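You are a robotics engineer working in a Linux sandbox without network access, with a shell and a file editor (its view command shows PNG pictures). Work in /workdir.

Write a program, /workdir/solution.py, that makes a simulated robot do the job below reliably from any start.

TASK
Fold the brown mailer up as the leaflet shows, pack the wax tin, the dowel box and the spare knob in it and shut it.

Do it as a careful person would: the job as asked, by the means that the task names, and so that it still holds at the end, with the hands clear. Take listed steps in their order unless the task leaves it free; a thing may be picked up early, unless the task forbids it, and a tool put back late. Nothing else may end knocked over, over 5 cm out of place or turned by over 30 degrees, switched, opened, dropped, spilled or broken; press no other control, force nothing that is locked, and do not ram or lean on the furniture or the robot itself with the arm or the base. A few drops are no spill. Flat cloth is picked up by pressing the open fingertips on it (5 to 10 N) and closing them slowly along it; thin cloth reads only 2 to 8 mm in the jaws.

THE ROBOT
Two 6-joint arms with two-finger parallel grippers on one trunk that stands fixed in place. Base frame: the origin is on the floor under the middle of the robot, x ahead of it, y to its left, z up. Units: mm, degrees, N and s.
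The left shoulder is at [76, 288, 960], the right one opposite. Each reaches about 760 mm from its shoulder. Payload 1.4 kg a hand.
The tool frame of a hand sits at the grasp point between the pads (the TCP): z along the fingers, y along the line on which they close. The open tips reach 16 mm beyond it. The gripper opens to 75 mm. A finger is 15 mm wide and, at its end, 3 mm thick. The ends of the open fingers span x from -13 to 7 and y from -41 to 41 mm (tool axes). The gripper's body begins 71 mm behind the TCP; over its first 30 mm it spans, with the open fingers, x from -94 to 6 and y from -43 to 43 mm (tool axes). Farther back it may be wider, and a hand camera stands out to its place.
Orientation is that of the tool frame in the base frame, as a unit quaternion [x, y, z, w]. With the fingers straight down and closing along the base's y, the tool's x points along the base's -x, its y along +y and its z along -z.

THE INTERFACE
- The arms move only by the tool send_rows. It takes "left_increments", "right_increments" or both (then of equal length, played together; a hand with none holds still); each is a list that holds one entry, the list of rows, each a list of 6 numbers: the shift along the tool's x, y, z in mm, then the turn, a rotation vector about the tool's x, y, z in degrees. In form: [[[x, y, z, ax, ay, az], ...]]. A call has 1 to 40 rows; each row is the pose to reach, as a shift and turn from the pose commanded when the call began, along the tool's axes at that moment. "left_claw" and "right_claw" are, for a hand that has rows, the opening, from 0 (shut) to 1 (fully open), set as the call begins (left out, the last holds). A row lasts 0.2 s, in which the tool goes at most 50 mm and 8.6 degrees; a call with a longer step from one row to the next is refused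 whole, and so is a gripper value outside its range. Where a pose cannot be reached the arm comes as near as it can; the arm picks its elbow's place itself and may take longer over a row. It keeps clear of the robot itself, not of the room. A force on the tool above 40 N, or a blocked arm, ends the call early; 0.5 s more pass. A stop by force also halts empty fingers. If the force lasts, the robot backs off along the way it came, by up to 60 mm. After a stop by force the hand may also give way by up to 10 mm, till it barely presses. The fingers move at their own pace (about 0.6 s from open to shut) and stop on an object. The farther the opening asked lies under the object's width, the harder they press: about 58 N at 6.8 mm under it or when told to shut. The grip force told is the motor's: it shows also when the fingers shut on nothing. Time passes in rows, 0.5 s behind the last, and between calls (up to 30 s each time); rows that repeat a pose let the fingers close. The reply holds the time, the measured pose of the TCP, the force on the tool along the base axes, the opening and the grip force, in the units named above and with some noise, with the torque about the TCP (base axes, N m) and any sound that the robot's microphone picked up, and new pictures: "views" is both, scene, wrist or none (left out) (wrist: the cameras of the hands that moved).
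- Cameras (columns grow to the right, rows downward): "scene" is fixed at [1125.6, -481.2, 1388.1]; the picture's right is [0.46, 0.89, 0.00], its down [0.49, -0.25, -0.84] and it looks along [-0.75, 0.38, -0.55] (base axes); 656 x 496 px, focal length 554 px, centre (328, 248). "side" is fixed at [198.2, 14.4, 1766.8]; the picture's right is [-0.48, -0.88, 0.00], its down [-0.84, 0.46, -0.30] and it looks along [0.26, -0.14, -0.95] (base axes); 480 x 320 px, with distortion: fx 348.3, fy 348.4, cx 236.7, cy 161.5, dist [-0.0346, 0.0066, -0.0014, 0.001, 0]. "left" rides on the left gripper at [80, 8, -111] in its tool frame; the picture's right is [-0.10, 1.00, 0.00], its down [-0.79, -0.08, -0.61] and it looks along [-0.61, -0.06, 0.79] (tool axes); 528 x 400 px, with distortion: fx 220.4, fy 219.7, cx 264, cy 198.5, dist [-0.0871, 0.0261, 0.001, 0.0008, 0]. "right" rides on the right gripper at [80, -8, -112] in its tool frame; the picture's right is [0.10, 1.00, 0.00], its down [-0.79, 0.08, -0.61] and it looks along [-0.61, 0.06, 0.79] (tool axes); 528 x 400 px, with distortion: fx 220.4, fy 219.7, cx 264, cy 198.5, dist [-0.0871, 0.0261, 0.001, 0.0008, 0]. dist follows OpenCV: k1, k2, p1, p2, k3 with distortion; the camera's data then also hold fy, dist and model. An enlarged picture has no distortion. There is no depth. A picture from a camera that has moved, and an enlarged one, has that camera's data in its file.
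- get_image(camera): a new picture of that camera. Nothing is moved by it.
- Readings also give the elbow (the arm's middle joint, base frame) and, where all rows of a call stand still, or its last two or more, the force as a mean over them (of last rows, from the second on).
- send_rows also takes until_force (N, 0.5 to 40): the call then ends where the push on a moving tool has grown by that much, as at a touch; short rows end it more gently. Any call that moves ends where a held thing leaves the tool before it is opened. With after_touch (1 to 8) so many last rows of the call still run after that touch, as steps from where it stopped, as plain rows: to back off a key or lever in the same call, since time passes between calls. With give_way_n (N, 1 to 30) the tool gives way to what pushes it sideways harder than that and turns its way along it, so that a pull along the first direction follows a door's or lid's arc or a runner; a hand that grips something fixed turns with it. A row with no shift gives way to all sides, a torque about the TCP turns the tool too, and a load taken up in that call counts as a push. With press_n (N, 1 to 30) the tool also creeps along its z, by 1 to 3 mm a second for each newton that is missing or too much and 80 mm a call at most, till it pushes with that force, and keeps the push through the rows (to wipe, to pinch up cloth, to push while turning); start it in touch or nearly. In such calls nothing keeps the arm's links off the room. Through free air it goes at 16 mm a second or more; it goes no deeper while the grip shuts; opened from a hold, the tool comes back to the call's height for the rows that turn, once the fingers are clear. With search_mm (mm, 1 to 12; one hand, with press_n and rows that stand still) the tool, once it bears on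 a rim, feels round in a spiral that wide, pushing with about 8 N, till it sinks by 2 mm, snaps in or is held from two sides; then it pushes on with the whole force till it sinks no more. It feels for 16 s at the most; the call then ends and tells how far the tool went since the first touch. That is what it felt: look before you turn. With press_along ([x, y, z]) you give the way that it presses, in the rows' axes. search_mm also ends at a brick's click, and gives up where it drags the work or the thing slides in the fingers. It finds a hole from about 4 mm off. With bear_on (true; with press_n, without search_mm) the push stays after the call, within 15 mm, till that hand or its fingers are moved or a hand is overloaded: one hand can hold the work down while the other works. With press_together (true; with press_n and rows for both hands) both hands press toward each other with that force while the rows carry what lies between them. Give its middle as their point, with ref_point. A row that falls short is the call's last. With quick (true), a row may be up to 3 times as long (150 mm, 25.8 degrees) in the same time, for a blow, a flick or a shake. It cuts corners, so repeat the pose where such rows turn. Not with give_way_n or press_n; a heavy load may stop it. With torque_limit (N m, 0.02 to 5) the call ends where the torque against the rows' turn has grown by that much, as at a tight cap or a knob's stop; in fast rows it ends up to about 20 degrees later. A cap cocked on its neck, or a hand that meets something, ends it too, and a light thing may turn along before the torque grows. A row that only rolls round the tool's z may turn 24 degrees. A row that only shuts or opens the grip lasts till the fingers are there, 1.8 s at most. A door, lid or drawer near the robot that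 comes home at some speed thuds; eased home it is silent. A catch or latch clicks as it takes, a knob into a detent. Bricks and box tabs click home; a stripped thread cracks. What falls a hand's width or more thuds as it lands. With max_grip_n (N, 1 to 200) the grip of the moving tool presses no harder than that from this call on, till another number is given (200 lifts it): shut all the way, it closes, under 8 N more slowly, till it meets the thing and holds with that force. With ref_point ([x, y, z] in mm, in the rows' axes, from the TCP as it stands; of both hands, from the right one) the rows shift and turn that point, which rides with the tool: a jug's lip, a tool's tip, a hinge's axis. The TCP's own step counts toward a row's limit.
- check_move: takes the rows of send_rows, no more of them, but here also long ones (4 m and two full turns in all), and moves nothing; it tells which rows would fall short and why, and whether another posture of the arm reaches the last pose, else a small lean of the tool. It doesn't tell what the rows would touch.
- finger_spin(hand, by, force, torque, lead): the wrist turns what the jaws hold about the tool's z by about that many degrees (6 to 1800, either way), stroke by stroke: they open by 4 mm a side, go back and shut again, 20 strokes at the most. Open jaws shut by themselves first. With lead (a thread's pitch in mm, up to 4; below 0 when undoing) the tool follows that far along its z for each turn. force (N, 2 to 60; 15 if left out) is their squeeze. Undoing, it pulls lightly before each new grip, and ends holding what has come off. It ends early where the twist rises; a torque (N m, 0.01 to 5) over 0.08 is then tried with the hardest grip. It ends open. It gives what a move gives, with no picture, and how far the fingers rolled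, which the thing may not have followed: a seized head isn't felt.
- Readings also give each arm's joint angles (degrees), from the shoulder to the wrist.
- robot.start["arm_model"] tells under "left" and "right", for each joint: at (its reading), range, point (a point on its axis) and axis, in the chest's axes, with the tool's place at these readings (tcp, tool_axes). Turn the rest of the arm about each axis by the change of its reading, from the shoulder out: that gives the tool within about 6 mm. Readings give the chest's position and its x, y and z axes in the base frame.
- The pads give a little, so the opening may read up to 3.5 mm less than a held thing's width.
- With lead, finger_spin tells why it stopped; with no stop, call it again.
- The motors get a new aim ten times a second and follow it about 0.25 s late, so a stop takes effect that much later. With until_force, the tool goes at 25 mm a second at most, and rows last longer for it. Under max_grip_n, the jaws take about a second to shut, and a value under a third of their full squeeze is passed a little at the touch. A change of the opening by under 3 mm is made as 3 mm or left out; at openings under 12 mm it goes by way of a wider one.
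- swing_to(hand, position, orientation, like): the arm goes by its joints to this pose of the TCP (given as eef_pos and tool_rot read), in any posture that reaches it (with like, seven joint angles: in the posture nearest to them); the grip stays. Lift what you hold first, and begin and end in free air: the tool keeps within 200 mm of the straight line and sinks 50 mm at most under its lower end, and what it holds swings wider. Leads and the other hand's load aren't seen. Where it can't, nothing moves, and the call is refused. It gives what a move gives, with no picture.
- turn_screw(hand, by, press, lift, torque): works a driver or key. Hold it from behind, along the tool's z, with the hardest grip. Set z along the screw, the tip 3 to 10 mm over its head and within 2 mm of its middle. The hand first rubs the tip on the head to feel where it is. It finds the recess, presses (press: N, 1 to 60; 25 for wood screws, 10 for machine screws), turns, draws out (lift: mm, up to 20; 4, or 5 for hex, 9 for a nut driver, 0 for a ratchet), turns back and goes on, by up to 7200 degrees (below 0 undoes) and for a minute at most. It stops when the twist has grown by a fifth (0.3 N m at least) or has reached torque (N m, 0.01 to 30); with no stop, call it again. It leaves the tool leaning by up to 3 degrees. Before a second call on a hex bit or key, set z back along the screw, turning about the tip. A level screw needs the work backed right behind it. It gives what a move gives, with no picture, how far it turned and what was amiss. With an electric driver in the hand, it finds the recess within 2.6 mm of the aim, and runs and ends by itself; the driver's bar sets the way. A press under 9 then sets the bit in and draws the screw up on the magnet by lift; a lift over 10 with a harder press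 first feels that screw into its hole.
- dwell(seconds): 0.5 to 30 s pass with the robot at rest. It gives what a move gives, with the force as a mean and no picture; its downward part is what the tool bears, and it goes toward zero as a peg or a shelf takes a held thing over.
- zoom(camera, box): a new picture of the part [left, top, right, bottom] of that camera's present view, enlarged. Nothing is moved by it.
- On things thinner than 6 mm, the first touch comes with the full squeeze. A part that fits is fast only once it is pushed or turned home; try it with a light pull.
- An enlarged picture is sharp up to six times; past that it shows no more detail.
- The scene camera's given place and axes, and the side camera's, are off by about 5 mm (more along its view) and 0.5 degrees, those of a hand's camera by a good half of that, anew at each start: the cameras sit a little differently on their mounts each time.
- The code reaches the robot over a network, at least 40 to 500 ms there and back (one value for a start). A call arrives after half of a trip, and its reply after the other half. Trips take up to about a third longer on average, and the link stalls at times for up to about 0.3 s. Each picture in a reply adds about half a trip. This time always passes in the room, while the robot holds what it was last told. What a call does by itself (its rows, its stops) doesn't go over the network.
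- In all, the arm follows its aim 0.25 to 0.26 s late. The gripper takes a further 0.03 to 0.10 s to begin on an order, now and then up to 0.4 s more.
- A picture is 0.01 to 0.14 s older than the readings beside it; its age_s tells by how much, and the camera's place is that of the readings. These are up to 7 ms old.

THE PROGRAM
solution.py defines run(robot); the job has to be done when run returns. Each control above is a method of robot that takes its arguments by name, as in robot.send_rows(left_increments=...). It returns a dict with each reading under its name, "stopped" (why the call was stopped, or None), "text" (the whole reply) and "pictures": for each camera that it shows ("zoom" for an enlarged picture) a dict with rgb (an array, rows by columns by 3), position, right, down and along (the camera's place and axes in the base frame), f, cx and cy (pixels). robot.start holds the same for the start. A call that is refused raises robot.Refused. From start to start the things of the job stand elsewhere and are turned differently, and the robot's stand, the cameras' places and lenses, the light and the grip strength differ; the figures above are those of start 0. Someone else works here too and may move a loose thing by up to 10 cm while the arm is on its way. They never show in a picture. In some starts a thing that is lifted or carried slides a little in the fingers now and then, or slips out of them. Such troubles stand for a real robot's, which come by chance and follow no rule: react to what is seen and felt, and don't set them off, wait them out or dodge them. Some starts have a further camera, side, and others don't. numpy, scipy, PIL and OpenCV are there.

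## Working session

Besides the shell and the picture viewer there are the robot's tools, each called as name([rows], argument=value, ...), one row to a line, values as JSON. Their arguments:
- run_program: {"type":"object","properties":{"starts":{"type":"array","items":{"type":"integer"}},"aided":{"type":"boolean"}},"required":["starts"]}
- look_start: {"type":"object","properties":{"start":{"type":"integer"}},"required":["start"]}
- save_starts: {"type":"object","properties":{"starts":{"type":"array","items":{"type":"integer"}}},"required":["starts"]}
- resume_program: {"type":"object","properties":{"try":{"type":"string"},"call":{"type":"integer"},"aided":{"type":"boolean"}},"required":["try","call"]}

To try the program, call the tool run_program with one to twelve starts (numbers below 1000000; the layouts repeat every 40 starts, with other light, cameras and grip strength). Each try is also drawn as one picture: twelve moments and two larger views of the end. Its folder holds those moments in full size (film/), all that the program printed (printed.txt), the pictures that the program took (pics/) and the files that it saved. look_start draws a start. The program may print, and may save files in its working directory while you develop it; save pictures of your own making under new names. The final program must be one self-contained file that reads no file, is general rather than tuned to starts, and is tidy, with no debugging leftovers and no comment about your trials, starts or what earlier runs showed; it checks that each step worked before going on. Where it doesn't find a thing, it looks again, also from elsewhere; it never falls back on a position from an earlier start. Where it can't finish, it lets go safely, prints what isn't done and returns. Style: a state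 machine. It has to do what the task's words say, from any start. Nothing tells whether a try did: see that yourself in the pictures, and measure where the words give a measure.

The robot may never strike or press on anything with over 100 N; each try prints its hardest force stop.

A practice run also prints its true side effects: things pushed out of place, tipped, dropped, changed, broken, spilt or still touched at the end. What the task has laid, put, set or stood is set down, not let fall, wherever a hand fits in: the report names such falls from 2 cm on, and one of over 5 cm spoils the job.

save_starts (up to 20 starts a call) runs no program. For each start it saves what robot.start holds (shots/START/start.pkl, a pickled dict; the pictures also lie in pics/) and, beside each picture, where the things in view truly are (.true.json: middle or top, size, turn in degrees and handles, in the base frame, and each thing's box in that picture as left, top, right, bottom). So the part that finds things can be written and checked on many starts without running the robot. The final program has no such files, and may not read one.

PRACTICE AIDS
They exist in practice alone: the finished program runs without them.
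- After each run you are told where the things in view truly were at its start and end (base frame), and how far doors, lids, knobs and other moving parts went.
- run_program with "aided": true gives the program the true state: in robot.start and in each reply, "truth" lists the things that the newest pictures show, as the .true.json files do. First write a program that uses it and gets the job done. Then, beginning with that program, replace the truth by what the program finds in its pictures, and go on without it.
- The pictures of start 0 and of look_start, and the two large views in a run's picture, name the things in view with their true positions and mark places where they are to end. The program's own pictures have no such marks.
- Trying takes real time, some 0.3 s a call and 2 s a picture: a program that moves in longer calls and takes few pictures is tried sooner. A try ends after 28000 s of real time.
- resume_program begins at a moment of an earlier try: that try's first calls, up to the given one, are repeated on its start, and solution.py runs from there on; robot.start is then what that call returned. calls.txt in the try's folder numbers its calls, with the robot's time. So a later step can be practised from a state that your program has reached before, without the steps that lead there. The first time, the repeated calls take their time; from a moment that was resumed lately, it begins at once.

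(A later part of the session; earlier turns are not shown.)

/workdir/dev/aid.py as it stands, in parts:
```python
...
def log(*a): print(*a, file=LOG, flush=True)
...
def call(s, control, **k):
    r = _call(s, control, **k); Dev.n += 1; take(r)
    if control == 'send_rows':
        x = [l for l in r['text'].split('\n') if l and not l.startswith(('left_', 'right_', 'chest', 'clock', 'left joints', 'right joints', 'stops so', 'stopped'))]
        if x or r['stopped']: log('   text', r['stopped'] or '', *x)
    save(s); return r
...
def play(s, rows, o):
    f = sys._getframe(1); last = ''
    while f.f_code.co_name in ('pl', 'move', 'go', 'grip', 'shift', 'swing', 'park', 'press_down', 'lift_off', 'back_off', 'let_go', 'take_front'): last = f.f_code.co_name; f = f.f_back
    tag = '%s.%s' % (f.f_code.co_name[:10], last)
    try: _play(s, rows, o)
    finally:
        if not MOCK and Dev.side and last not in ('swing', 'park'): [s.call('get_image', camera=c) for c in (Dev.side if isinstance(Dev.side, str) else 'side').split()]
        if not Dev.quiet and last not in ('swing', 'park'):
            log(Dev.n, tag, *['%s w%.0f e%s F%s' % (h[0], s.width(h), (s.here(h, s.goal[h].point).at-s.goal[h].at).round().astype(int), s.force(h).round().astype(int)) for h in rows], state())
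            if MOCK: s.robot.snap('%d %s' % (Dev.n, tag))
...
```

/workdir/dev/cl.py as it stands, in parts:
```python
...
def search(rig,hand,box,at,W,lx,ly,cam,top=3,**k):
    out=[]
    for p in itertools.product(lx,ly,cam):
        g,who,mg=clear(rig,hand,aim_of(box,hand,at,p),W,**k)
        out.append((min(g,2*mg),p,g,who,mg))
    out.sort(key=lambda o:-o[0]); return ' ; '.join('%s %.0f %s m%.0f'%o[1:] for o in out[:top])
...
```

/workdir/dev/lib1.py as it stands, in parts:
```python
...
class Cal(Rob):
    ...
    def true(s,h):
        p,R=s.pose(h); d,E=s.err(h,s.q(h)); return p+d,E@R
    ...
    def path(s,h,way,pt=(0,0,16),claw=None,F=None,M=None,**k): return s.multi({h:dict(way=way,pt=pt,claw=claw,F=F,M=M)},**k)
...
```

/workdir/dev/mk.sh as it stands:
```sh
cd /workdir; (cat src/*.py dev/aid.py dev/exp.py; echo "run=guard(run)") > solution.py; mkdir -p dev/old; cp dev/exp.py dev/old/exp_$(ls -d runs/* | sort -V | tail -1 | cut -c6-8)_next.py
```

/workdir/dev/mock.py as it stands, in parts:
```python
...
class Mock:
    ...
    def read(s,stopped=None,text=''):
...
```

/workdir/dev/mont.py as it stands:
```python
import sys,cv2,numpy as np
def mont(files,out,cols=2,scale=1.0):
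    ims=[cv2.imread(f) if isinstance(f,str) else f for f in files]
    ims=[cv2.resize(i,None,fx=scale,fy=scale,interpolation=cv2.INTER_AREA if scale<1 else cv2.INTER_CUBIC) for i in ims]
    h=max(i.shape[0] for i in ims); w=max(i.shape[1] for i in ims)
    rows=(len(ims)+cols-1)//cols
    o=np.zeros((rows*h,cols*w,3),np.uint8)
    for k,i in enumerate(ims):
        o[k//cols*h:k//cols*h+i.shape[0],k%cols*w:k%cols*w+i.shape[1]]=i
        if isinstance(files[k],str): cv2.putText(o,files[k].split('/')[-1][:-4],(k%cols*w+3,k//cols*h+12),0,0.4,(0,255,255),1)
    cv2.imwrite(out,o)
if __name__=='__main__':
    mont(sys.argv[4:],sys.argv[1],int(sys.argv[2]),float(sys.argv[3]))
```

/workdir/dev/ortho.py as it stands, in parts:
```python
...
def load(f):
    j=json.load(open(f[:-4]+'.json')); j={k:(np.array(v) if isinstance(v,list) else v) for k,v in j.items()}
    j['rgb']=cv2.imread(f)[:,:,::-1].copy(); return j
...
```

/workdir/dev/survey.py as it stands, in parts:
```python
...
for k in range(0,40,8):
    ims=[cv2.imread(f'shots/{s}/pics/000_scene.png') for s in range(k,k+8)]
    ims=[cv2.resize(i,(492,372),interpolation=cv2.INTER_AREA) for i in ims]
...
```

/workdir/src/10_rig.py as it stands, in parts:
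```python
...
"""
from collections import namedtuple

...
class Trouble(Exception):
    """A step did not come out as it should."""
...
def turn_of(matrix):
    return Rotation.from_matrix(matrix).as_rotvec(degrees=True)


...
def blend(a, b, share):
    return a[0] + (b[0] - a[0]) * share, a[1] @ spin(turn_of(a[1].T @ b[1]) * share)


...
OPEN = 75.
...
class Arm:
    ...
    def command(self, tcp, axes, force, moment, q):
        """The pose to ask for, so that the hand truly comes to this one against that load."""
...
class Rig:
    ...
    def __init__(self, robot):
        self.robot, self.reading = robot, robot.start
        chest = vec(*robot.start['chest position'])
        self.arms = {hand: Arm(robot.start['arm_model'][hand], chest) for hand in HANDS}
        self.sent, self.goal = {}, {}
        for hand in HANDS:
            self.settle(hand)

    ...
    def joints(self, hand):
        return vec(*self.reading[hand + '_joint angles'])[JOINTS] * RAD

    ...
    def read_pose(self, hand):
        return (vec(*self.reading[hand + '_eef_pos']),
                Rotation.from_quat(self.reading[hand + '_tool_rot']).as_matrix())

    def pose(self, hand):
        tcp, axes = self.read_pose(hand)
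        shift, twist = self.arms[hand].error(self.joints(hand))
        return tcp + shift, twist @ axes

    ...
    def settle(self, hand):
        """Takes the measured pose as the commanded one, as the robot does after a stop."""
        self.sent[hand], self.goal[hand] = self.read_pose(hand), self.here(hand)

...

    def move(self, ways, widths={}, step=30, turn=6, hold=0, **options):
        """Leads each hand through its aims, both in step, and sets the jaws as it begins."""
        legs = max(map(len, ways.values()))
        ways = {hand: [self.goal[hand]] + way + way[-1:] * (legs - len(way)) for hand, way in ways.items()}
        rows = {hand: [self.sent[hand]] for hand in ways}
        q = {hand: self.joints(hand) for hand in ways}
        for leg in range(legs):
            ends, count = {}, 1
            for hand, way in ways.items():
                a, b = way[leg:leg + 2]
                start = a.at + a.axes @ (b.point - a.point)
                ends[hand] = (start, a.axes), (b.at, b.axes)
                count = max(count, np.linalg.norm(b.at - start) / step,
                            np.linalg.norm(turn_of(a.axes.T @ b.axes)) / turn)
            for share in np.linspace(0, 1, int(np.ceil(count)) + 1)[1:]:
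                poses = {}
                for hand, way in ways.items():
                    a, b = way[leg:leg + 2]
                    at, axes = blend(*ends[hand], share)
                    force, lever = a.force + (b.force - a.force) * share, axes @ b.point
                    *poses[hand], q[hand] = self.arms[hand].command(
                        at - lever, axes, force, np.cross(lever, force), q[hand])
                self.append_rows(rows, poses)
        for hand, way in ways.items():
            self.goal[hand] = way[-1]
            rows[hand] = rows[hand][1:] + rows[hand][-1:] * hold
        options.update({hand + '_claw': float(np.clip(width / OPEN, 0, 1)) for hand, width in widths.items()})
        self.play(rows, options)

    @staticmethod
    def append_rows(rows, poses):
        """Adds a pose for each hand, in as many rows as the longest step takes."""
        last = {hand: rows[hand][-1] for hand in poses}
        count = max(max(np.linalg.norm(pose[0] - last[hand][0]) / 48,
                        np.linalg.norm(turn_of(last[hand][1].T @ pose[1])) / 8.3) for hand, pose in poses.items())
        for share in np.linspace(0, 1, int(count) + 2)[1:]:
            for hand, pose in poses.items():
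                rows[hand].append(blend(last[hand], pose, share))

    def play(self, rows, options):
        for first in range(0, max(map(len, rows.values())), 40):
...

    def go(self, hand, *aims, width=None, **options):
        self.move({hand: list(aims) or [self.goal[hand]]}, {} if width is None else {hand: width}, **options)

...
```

View /workdir/dev/v.png

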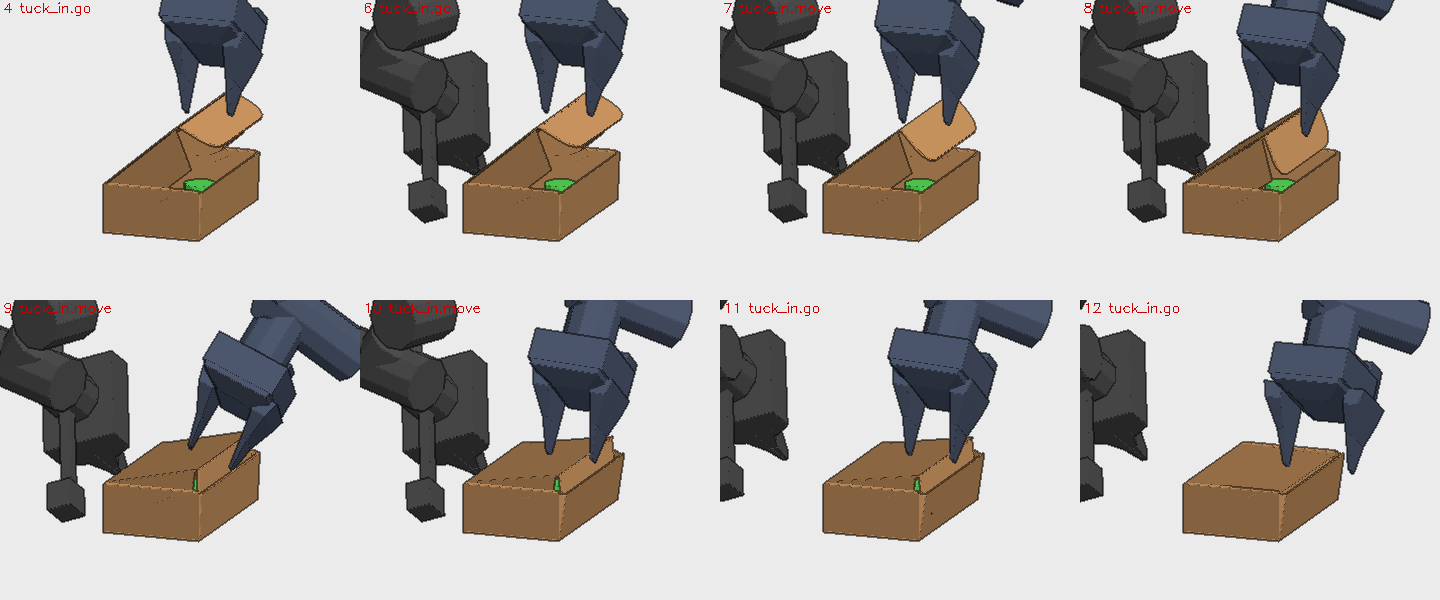

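```bash
cd /workdir; python3 - <<'E'
s=open('src/10_rig.py').read()
i=s.index("    def move(self"); j=s.index("    def go(self")
s=s[:i]+'''    def move(self, ways, widths={}, step=30, turn=6, hold=0, **options):
        """Leads each hand through its aims, both in step, and sets the jaws as it begins."""
        legs = max(map(len, ways.values()))
        ways = {hand: [self.goal[hand]] + way + way[-1:] * (legs - len(way)) for hand, way in ways.items()}
        q = {hand: self.joints(hand) for hand in ways}
        rows = []
        for leg in range(legs):
            ends, count = {}, 1
            for hand, way in ways.items():
                a, b = way[leg:leg + 2]
                start = a.at + a.axes @ (b.point - a.point)
                ends[hand] = (start, a.axes), (b.at, b.axes)
                count = max(count, np.linalg.norm(b.at - start) / step,
                            np.linalg.norm(turn_of(a.axes.T @ b.axes)) / turn)
            for share in np.linspace(0, 1, int(np.ceil(count)) + 1)[1:]:
                rows.append({})
                for hand, way in ways.items():
                    a, b = way[leg:leg + 2]
                    at, axes = blend(*ends[hand], share)
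                    force, lever = a.force + (b.force - a.force) * share, axes @ b.point
                    *rows[-1][hand], q[hand] = self.arms[hand].command(
                        at - lever, axes, force, np.cross(lever, force), q[hand])
        self.goal.update({hand: way[-1] for hand, way in ways.items()})
        options.update({hand + '_claw': float(np.clip(width / OPEN, 0, 1)) for hand, width in widths.items()})
        self.play(rows + rows[-1:] * hold, options)

    def subdivide(self, rows):
        """The rows with as many more between them as the limit on a step asks for."""
        fine = [self.sent]
        for row in rows:
            last = fine[-1]
            count = max(max(np.linalg.norm(pose[0] - last[hand][0]) / 48,
                            np.linalg.norm(turn_of(last[hand][1].T @ pose[1])) / 8.3) for hand, pose in row.items())
            fine += [{hand: blend(last[hand], pose, share) for hand, pose in row.items()}
                     for share in np.linspace(0, 1, int(count) + 2)[1:]]
        return fine[1:]

    def play(self, rows, options):
        """Sends the rows. Card that slides out of loose jaws is no reason to give up."""
        hands = list(rows[0])
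        while rows:
            rows = self.subdivide(rows)
            part, rows = rows[:40], rows[40:]
            for hand in hands:
                tcp, axes = self.sent[hand]
                options[hand + '_increments'] = [[np.r_[(row[hand][0] - tcp) @ axes,
                                                        turn_of(axes.T @ row[hand][1])].tolist() for row in part]]
            reply = self.call('send_rows', **options)
            self.sent.update(part[-1])
            slid = re.search(r'row (\\d+).*left the tool', reply['stopped'] or '')
            if slid and not self.loaded & set(hands):
                self.sent.update({hand: self.read_pose(hand) for hand in hands})
                rows = part[max(0, int(slid[1]) - 1):] + rows
            elif reply['stopped'] or re.search('out of reach|passed its limit', reply['text']):
                for hand in hands:
                    self.settle(hand)
                raise Trouble(f'a move was stopped ({reply["stopped"] or "out of reach"})')

'''+s[j:]
s=s.replace("self.sent, self.goal = {}, {}\n","self.sent, self.goal, self.loaded = {}, {}, set()\n").replace("from collections import namedtuple","import re\nfrom collections import namedtuple")
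open('src/10_rig.py','w').write(s)
E
sed -i 's/astype(int)) for h in rows\], state())/astype(int)) for h in rows[0]], state())/' dev/aid.py; sh dev/mk.sh
```

```text
(no output)
```

resume_program(try="052_start9", call=442, aided=true)

```text
start 9: the program ran to its end; ended at 739 s after 33 calls; force stops 0; side effects: none; picture: runs/055_start9/film.png
truly, at the start (base frame, mm): brown mailer middle [321.0, 111.0, 741.0], turned -61.0 degrees; wax tin middle [451.0, 451.0, 750.0], turned 166.0 degrees; brown mailer inside top [325.0, 113.0, 742.0], turned -61.0 degrees; dowel box middle [268.0, -310.0, 750.0], turned -151.0 degrees; spare knob middle [451.0, -114.0, 751.0], turned 59.0 degrees; brown mailer left back ear middle [336.0, 254.0, 741.0], turned to 0.0 degrees (shut 90.0, open 0.0); brown mailer back wall middle [394.0, 151.0, 741.0], turned to -0.0 degrees (shut 90.0, open 0.0); brown mailer left outer wall middle [263.0, 219.0, 741.0], turned to -0.0 degrees (shut 90.0, open 0.0); brown mailer left wall top middle [249.0, 245.0, 741.0], turned to 0.0 degrees (shut 90.0, open 0.0); brown mailer left lid wing middle [416.0, 285.0, 741.0], turned to 0.0 degrees (shut 90.0, open 0.0); brown mailer right front ear middle [306.0, -31.0, 741.0], turned to -0.0 degrees (shut 90.0, open 0.0); brown mailer left inner wall middle [235.0, 270.0, 741.0], turned to 0.0 degrees (shut 90.0, open 0.0); brown mailer lid middle [466.0, 190.0, 741.0], turned to -0.0 degrees (shut 90.0, open 0.0); brown mailer right inner wall middle [408.0, -48.0, 741.0], turned to 0.0 degrees (shut 90.0, open 0.0); brown mailer left front ear middle [193.0, 176.0, 741.0], turned to -0.0 degrees (shut 90.0, open 0.0); brown mailer right wall top middle [394.0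, -23.0, 741.0], turned to 0.0 degrees (shut 90.0, open 0.0)
truly, at the end (base frame, mm): brown mailer middle [386.0, 7.0, 741.0], turned -95.0 degrees; wax tin middle [403.0, 40.0, 752.0], turned 160.0 degrees; brown mailer inside top [390.0, 7.0, 742.0], turned -95.0 degrees; dowel box middle [379.0, -48.0, 752.0], turned 168.0 degrees; spare knob middle [366.0, 9.0, 753.0], turned 49.0 degrees; brown mailer left wall top middle [393.0, 101.0, 795.0], turned to 86.6 degrees (shut 90.0, open 0.0); brown mailer left outer wall middle [393.0, 103.0, 768.0], turned to 89.5 degrees (shut 90.0, open 0.0); brown mailer right wall top middle [378.0, -86.0, 795.0], turned to 86.6 degrees (shut 90.0, open 0.0); brown mailer left inner wall middle [393.0, 98.0, 769.0], turned to 92.6 degrees (shut 90.0, open 0.0); brown mailer left lid wing middle [391.0, 90.0, 773.0], turned to 102.5 degrees (shut 90.0, open 0.0); brown mailer right outer wall middle [378.0, -89.0, 768.0], turned to 89.5 degrees (shut 90.0, open 0.0); brown mailer right inner wall middle [378.0, -83.0, 769.0], turned to 92.7 degrees (shut 90.0, open 0.0); brown mailer right lid wing middle [377.0, -76.0, 773.0], turned to 102.5 degrees (shut 90.0, open 0.0)
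truly, parts that move: brown mailer left back ear turns from 90 (shut) to 0 (open) degrees: 0 at the start, 0 to 0 on the way, 0 at the end; brown mailer back wall turns from 90 (shut) to 0 (open) degrees: -0 at the start, -0 to 91.4 on the way, 91.4 at the end; brown mailer left outer wall turns from 90 (shut) to 0 (open) degrees: -0 at the start, -0 to 89.5 on the way, 89.5 at the end; brown mailer left wall top turns from 90 (shut) to 0 (open) degrees: 0 at the start, 0 to 86.6 on the way, 86.6 at the end; brown mailer left lid wing turns from 90 (shut) to 0 (open) degrees: 0 at the start, 0 to 102.7 on the way, 102.5 at the end; brown mailer right front ear turns from 90 (shut) to 0 (open) degrees: -0 at the start, -0 to 89.5 on the way, 89.5 at the end; brown mailer left inner wall turns from 90 (shut) to 0 (open) degrees: 0 at the start, 0 to 92.6 on the way, 92.6 at the end; brown mailer lid turns from 90 (shut) to 0 (open) degrees: -0 at the start, -4.9 to 90.8 on the way, 90.8 at the end
```

```bash
cd /workdir; d=$(ls -d runs/* | sort -V | tail -1); echo $d; cut -c1-170 $d/log.txt | tail -n +6; cp $d/pics/*zoom.png dev/v.png
```

```text
runs/055_start9
456 tuck_in.move r w51 e[ 2 -1  0] F[-2  0  2] l w0 e[-2  0  0] F[5 1 0] 399,13,741,-87 lid=71
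   text stopped in row 4 (right hand): the held thing left the tool; the commanded pose is now the measured one
459 tuck_in.move r w51 e[2 0 2] F[-1 -1  4] l w0 e[ 0  0 -1] F[1 0 2] 400,13,741,-87 lid=78 tf=102
461 tuck_in.go l w0 e[-1 -1 -1] F[-2 -1  0] 400,13,741,-87
463 tuck_in.go r w75 e[-1 -5 -3] F[ 1  1 10] 386,7,741,-95 lid=91 tf=89
466 tuck_in.lift_off r w75 e[-2 -2 -4] F[ 0  0 -1] 386,7,741,-95
470 LOOK 386,7,741,-95 lbe~90 bw~91 low=90 lwt=87 llw=102 rfe~90 liw=93 lid~91 riw=93 lfe~90 rwt=87 fw~89 rbe~90 tf~89 row=90 rlw=102
473 LOOK 386,7,741,-95 lbe~90 bw~91 low=90 lwt=87 llw=102 rfe~90 liw=93 lid~91 riw=93 lfe~90 rwt=87 fw~89 rbe~90 tf~89 row=90 rlw=102
```

View /workdir/dev/v.png

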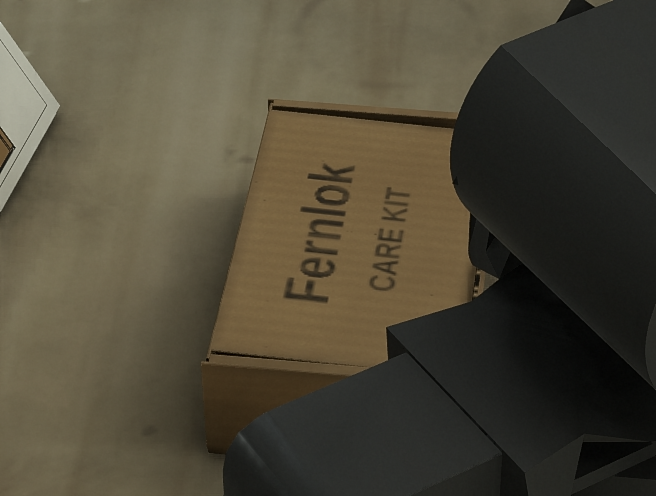

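```bash
cd /workdir; cat dev/flat.py dev/t5.py dev/t7.py; ls runs; du -sh runs
```

```text
import pickle,cv2,numpy as np,sys
from scipy.spatial.transform import Rotation as Ro
from scipy.ndimage import map_coordinates
sys.path.insert(0,'dev')
from ortho import proj
np.set_printoptions(precision=2,suppress=True,linewidth=200)
def arc(cx,cy,r,a0,a1,n=5): return [(cx+r*np.cos(a),cy+r*np.sin(a)) for a in np.radians(np.linspace(a0,a1,n))]
HALF=[(0,269.2)]+arc(61.3,247.2,22,90,0)+[(83.3,219.6),(87.4,219.6),(87.4,215.5),(133.5,199),(133.7,165),(130,152),(122,139),(112,126),(100,116),(87.4,111),(93.4,109),(120,106),(145.7,92),(145.7,60),(145.7,56),(149.8,56),(154.6,53.5),(207.7,51),
 (207.7,-51),(154.6,-53.5),(149.8,-56),(145.7,-56),(145.7,-60),(145.7,-92),(120,-106),(93.4,-109),(90,-109.3),(11,-109.3)]+arc(0,-109.3,11,20,90,4)
def samples(step=5):
    P=[];N=[];I=[]
    H=np.array(HALF)
    for sx in (1,-1):
        for i in range(len(H)-1):
            a,b=H[i]*[sx,1],H[i+1]*[sx,1]; L=np.linalg.norm(b-a)
            if L<5: continue
            n=max(1,int(L/step)); d=(b-a)/L
            for k in range(n): P.append(a+(b-a)*(k+.5)/n); N.append(sx*np.array([-d[1],d[0]])); I.append(i)
    P=np.c_[P,np.full(len(P),1.6)]; N=np.c_[N,np.zeros(len(N))]
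    return P,N,np.array(I)
def cardness(rgb):
    f=rgb.astype(np.float32)+4; L=f.mean(2)
    return np.log(f[...,0]/f[...,2])*.5+np.log(f[...,0]/f[...,1]),L
def moved(p,x):
    R=Ro.from_rotvec(np.radians(x[3:])).as_matrix(); q=dict(p); q['position']=p['position']+x[:3]
    for k in ('right','down','along'): q[k]=R@p[k]
    return q
def fit(p,P,N,mask=None,ranges=(30,30,16,16,8,8,4,4,3),x=None):
    C,L=cardness(p['rgb']); x=np.zeros(6) if x is None else x.copy(); H,W=C.shape
    bad=(L<42) if mask is None else mask
    bad=cv2.dilate(bad.astype(np.uint8),np.ones((5,5),np.uint8))
    for rg in ranges:
        q=moved(p,x); uv=proj(q,P); T=np.cross(N,[0,0,1.]); t=proj(q,P+T)-uv; t/=np.linalg.norm(t,axis=1)[:,None]
        n=np.c_[-t[:,1],t[:,0]]; n*=np.sign(((proj(q,P+N)-uv)*n).sum(1))[:,None]
        d=P-q['position']; z=d@q['along']
        ok=(z>20)&(uv[:,0]>3)&(uv[:,0]<W-4)&(uv[:,1]>3)&(uv[:,1]<H-4)&(np.linalg.norm(d,axis=1)<2*z)
        w=max(2,rg//3); s=np.arange(-rg-w,rg+w+.1,.5)
        g=uv[:,None]+n[:,None]*s[None,:,None]
        def samp(I,b=cv2.INTER_LINEAR): return np.mean([cv2.remap(I,(g+k*t[:,None]).astype(np.float32),None,b,borderMode=cv2.BORDER_REPLICATE) for k in (-1.5,0,1.5)],0)
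        c=samp(C); b=samp(bad.astype(np.float32))
        k=np.arange(-2*w,2*w+1); ker=np.sign(k)*(1-np.abs(k)/(2*w+1)); ker/=np.abs(ker).sum()/2
        r=-cv2.filter2D(c,-1,ker[None].astype(np.float32)); r[cv2.dilate(b,np.ones((1,2*w+1),np.uint8))>0]=0
        r=r[:,2*w:-2*w]; ss=s[2*w:-2*w]
        j=np.argmax(r*np.exp(-(ss/rg)**2*.4),1); j=np.clip(j,1,len(ss)-2); i=np.arange(len(j))
        a0,a1,a2=r[i,j-1],r[i,j],r[i,j+1]; off=ss[j]+.5*np.clip(.5*(a0-a2)/np.minimum(a0-2*a1+a2,-1e-6),-1,1)
        ok&=a1>.06
        J=np.stack([((proj(moved(p,x+e*.1),P)-uv)*n).sum(1)*10 for e in np.eye(6)],1)
        dx=np.zeros(6); pri=1/np.array([8,8,8,4,4,4.])**2
        for it in range(8):
            sg=max(.5,rg/4*(2 if it<3 else 1)); e=off-J@dx; ww=ok/(1+(e/sg)**2)**2/sg**2/4
            A=J.T@(J*ww[:,None])+np.diag(pri); dx=np.linalg.solve(A,J.T@(ww*off)-pri*x)
        x+=dx
    e=off-J@dx
    return x,dict(ok=ok,e=e,uv=uv,n=n,off=off,cov=np.linalg.inv(A),mm=e/np.abs(((proj(q,P+N)-uv)*n).sum(1)))
if __name__=='__main__':
    from mont import mont
    D,T=pickle.load(open('runs/021_start9/cal.pkl','rb'))
    a=np.radians(-61.2); M=Ro.from_rotvec([0,0,a]).as_matrix(); P,N,I=samples(); P=P@M.T+[321,111,740]; N=N@M.T
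    ims=[]; E={}
    for d in D:
        p=d['pic']; p['rgb']=cv2.imdecode(p['rgb'],1)
        x,r=fit(p,P,N); d['x']=x; d['cov']=r['cov']; inl=r['ok']&(abs(r['e'])<1.5); d['inl']=inl.sum()/r['ok'].sum()
        print(d['h'],x,np.sqrt(np.diag(r['cov'])),r['ok'].sum(),inl.sum(),'%.2f'%r['e'][inl].std())
        if d['inl']>.8:
            for i,m in zip(I[r['ok']],r['mm'][r['ok']]): E.setdefault(i,[]).append(m)
        im=p['rgb'][:,:,::-1].copy()
        for u,o,g in zip(r['uv'],r['ok'],inl):
            if 0<u[0]<528 and 0<u[1]<400: cv2.circle(im,(int(round(u[0])),int(round(u[1]))),1,(0,255,0) if g else (0,0,255) if o else (255,0,0),-1)
        ims.append(im)
    for i in sorted(E): print(HALF[i],HALF[i+1],len(E[i]),'%.2f'%np.median(E[i]))
    mont(ims[:6]+ims[22:28],'dev/v.png',4,.8)
    pickle.dump(D,open('dev/cal9.pkl','wb'))
import sys,pickle,glob; sys.path.insert(0,'dev')
src=open('dev/lib0.py').read().replace("LOG=open('log.txt','w')",''); exec(src)
np.set_printoptions(precision=2,suppress=True,linewidth=200)
D=pickle.load(open('dev/cal9b.pkl','rb')); st=pickle.load(open('shots/9/start.pkl','rb'))
def sk(v): return np.cross(np.eye(3),v)
for h in ('left','right'):
    K=Kin(st['arm_model'][h],V(0,0,960)); rows=[]
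    for d in [d for d in D if d['h']==h]:
        q=np.radians(np.array(d['q'])[K.i]); p,R,J,pts=K.fk(q); c=d['pic']['position']; A=J[3:].T; r=np.pi/180
        Jj=np.vstack([np.cross(A,c-pts).T*r,A.T])
        Jb=np.block([[np.eye(3),-sk(c-K.pt[0])*r],[np.zeros((3,3)),np.eye(3)]])
        Jc=np.block([[R,np.zeros((3,3))],[np.zeros((3,3)),R]])
        # gravity moments
        com=p+R@V(-30,0,-110); tau=np.array([A[k]@np.cross(com-pts[k],-Z) for k in range(6)])/100
        tip=p+R@V(0,0,16); Tt=np.c_[np.eye(3),-sk(tip-c)*r]
        rows.append(dict(j=Jj,b=Jb,c=Jc,g=Jj*tau,y=d['x'],W=d['info'],T=Tt,q=q))
    pri=dict(j=[2]*6,b=[4,4,4,2,2,2],c=[3,3,3,.4,.4,.4],g=[1]*6)
    for use in ('b','jc','bc','jbc','jbcg'):
        s=np.concatenate([pri[k] for k in use]); Js=[np.hstack([r[k] for k in use]) for r in rows]
        def solve(idx):
            return np.linalg.solve(sum(Js[i].T@rows[i]['W']@Js[i] for i in idx)+np.diag(1/s**2.),sum(Js[i].T@rows[i]['W']@rows[i]['y'] for i in idx))
        th=solve(range(len(rows))); e=[rows[i]['y']-Js[i]@solve([k for k in range(len(rows)) if k!=i]) for i in range(len(rows))]
        te=np.array([r['T']@x for r,x in zip(rows,e)])
        print(h,use,'chi2 %.1f'%np.mean([x@r['W']@x for r,x in zip(rows,e)]),'tip rms',np.sqrt((te**2).mean(0)),'rot',np.sqrt((np.array(e)[:,3:]**2).mean(0)),th)
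    print('meas sd at tip',np.mean([np.sqrt(np.diag(r['T']@np.linalg.inv(r['W'])@r['T'].T)) for r in rows],0))
import sys,pickle,glob; sys.path.insert(0,'dev')
src=open('dev/lib0.py').read().replace("LOG=open('log.txt','w')",''); exec(src)
from ortho import proj
np.set_printoptions(precision=2,suppress=True,linewidth=200)
D=pickle.load(open('dev/cal9b.pkl','rb')); st=pickle.load(open('shots/9/start.pkl','rb'))
def sk(v): return np.cross(np.eye(3),v)
def apex(im,u):
    g=im.astype(np.float32)[...,0]; u0,v0=int(u[0])-14,int(u[1])-14
    w=cv2.resize(g[v0:v0+32,u0:u0+28],None,fx=8,fy=8,interpolation=cv2.INTER_CUBIC)
    m=w<(np.percentile(w,3)*.5+np.percentile(w[:30],50)*.5)+5; ys,xs=np.nonzero(m); top=ys<ys.min()+16
    return V((xs[top].mean()+.5)/8-.5+u0,(ys.min()+.5)/8-.5+v0+.5)
out={}
for h in ('left','right'):
    K=Kin(st['arm_model'][h],V(0,0,960)); Js=[];Ws=[];ys=[]; Dh=[d for d in D if d['h']==h]
    for d in Dh:
        q=np.radians(np.array(d['q'])[K.i]); p,R,J,pts=K.fk(q); c=d['pic']['position']; A=J[3:].T; r=np.pi/180
        Jj=np.vstack([np.cross(A,c-pts).T*r,A.T])
        Jb=np.block([[np.eye(3),-sk(c-K.pt[0])*r],[np.zeros((3,3)),np.eye(3)]])
        Jc=np.block([[R,np.zeros((3,3))],[np.zeros((3,3)),R]])
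        com=p+R@V(-30,0,-110); tau=np.array([A[k]@np.cross(com-pts[k],-Z) for k in range(6)])/100
        Js.append(np.hstack([Jj,Jb,Jj*tau,Jc])); Ws.append(d['info']/6); ys.append(d['x'])
    s=np.r_[[2]*6,4,4,4,2,2,2,[1]*6,3,3,3,.4,.4,.4]
    H=sum(J.T@W@J for J,W in zip(Js,Ws))+np.diag(1/s**2); g=sum(J.T@W@y for J,W,y in zip(Js,Ws,ys))
    th=np.linalg.solve(H,g); print(h,th[18:])
    from flat import moved
    med=np.median([x['pic']['rgb'] for x in Dh],0); p,R=Dh[0]['pose']; pic=Dh[0]['pic']
    for sg in (1,-1):
        P=p+R@V(6,38.5*sg,16); u=proj(pic,P); m=apex(med,u)
        J=np.stack([proj(moved(pic,np.r_[R@e[:3],R@e[3:]]),P)-u for e in np.eye(6)],1); J=np.c_[np.zeros((2,18)),J]
        print(m-u,J@th); H=H+J.T@J/.5**2; g=g+J.T@(m-u)/.5**2
    th=np.linalg.solve(H,g); print(th); out[h]=th
pickle.dump(out,open('dev/theta9.pkl','wb'))
003_start2
004_start35
005_start20
006_start20
007_start20
008_start12
009_start3
010_start20
011_start3
012_start3
013_start3
014_start9
015_start9
016_start9
017_start9
018_start9
019_start9
020_start9
021_start9
022_start9
023_start9
024_start9
025_start9
026_start9
027_start9
028_start9
029_start9
030_start9
031_start9
032_start9
033_start9
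034_start9
035_start9
036_start9
037_start9
038_start9
039_start9
040_start9
041_start9
042_start9
043_start9
044_start9
045_start9
046_start9
047_start9
048_start9
049_start9
050_start9
051_start9
052_start9
053_start9
054_start9
055_start9
425M	runs
```

```bash
cd /workdir; python3 - <<'E'
import sys; sys.path.insert(0,'dev')
from ortho import *
from mont import mont
ims=[]
for s in range(40):
    p=load(f'shots/{s}/pics/000_scene.png'); im=p['rgb'][:,:,::-1]
    im=cv2.resize(im,None,fx=.36,fy=.36,interpolation=cv2.INTER_AREA).copy(); cv2.putText(im,str(s),(3,12),0,.45,(0,255,255)); ims.append(im)
mont(ims,'dev/v.png',8)
print(np.array([load(f'shots/{s}/pics/000_scene.png')['position'] for s in range(40)]).round().astype(int).tolist())
E
python3 -c "
import json;j=json.load(open('/workdir/shots/3/pics/000_scene.true.json'));print(str(j)[:900])"
```

```text
[[1126, -481, 1388], [248, 845, 1396], [-31, 622, 1364], [12, 1273, 1800], [935, -644, 1454], [-17, -826, 1401], [379, 494, 1501], [949, -304, 1479], [373, 878, 1361], [353, 828, 1465], [1053, -11, 1502], [106, 591, 1458], [1018, -124, 1517], [962, 540, 1612], [365, 731, 1397], [23, 762, 1814], [286, -654, 1424], [-78, 823, 1652], [934, -116, 1584], [270, 625, 1391], [280, 647, 1574], [-14, -1103, 1534], [-444, -628, 2271], [338, -647, 1508], [331, 487, 1623], [182, 548, 1549], [931, -110, 1548], [855, -108, 1652], [219, 771, 1371], [241, 723, 1427], [355, -825, 1917], [1121, 510, 1709], [792, -332, 1655], [283, 836, 1488], [311, -535, 1434], [330, 646, 1350], [171, 1004, 1534], [292, 896, 1630], [202, -825, 1691], [915, 118, 1646]]
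{'time_s': 0.0, 'things': [{'name': 'brown mailer', 'centre': [489.0, -19.0, 741.0], 'size': [191.0, 112.0, 2.0], 'yaw': -82.0, 'tilt': 0, 'foot_top_z': [740.0, 742.0], 'box': [315, 241, 374, 293]}, {'name': 'wax tin', 'centre': [566.0, 342.0, 750.0], 'size': [52.0, 52.0, 20.0], 'yaw': -134.0, 'tilt': 0, 'foot_top_z': [740.0, 760.0], 'box': [241, 337, 265, 359]}, {'name': 'brown mailer inside', 'top': [493.0, -18.0, 742.0], 'size': [152.0, 86.0], 'yaw': -82.0}, {'name': 'dowel box', 'centre': [570.0, -324.0, 750.0], 'size': [60.0, 38.0, 20.0], 'yaw': -114.0, 'tilt': 0, 'foot_top_z': [740.0, 760.0], 'box': [345, 189, 359, 206]}, {'name': 'spare knob', 'centre': [504.0, -441.0, 751.0], 'size': [34.0, 34.0, 22.0], 'yaw': 94.0, 'tilt': 0, 'foot_top_z': [740.0, 762.0]}, {'name': 'brown mailer left front ear', 'centre': [392.0, 86.0, 741.0], 'handles': [[393.0, 106.0, 741.0]], 'moves': 'turns'
```

View /workdir/dev/v.png

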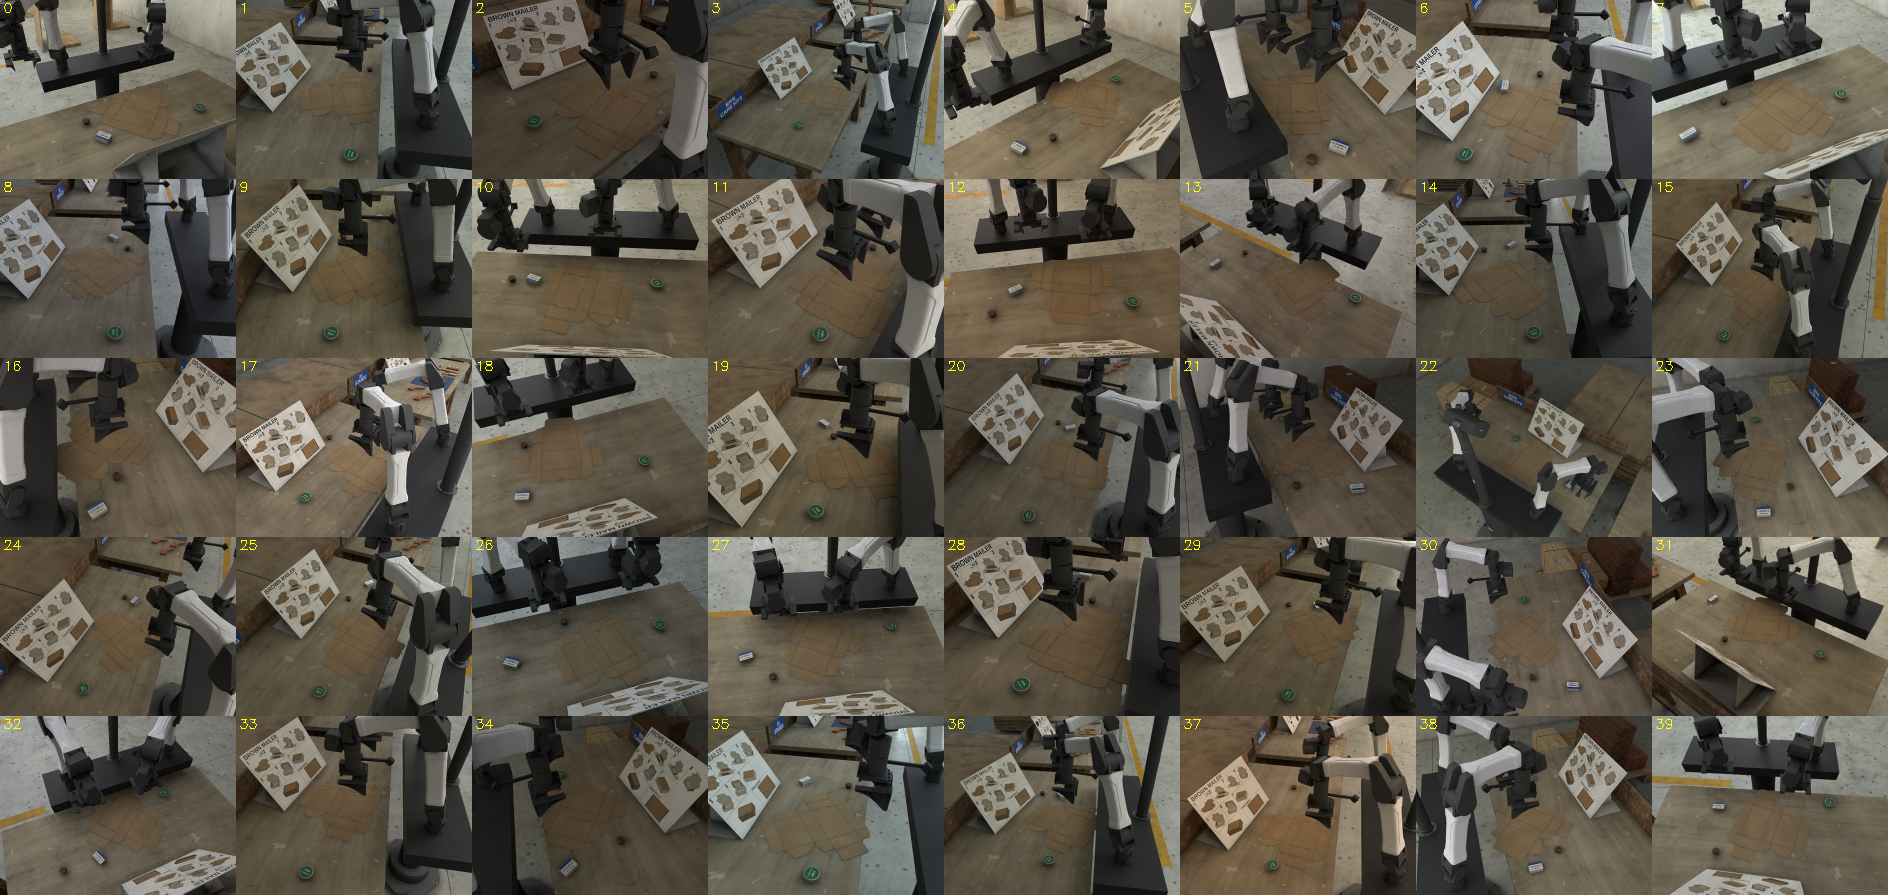

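```bash
cd /workdir; mkdir -p data; for r in 041 047 050 051 052 055; do echo $r $(ls runs/${r}_start9/pics 2>/dev/null| grep png | sed 's/^[0-9]*_//' | sort | uniq -c | tr '\n' ' '); done; ls runs/051_start9/pics | grep "left.png\|right.png"; python3 - <<'E'
import sys,glob; sys.path.insert(0,'dev')
from ortho import *
from mont import mont
fs=sorted(glob.glob('runs/051_start9/pics/*left.png'))[-1:]+['runs/052_start9/pics/433_scene.png','shots/2/pics/000_left.png','shots/38/pics/000_right.png']
ims=[];cs=[]
for f in fs:
    im=cv2.imread(f)[:400,:528] if 'scene' not in f else cv2.imread(f)[60:460,100:628]
    g=cv2.GaussianBlur(im.astype(np.float32),(0,0),.8)+4; c=np.log(g[...,2]/g[...,0])*.5+np.log(g[...,2]/g[...,1])
    ims.append((255*(im/255)**.7).astype(np.uint8)); cs.append(cv2.applyColorMap(np.clip(c*255,0,255).astype(np.uint8),cv2.COLORMAP_TURBO))
mont(ims+cs,'dev/v.png',4,.85)
E
```

```text
041 36 scene.png 5 side.png
047 9 right.png 1 scene.png 1 side.png
050 3 left.png 4 right.png 2 scene.png 2 side.png
051 1 left.png 2 right.png 28 scene.png 27 side.png
052 41 scene.png 40 side.png
055 14 scene.png 3 side.png 1 zoom.png
367_right.png
380_left.png
393_right.png
```

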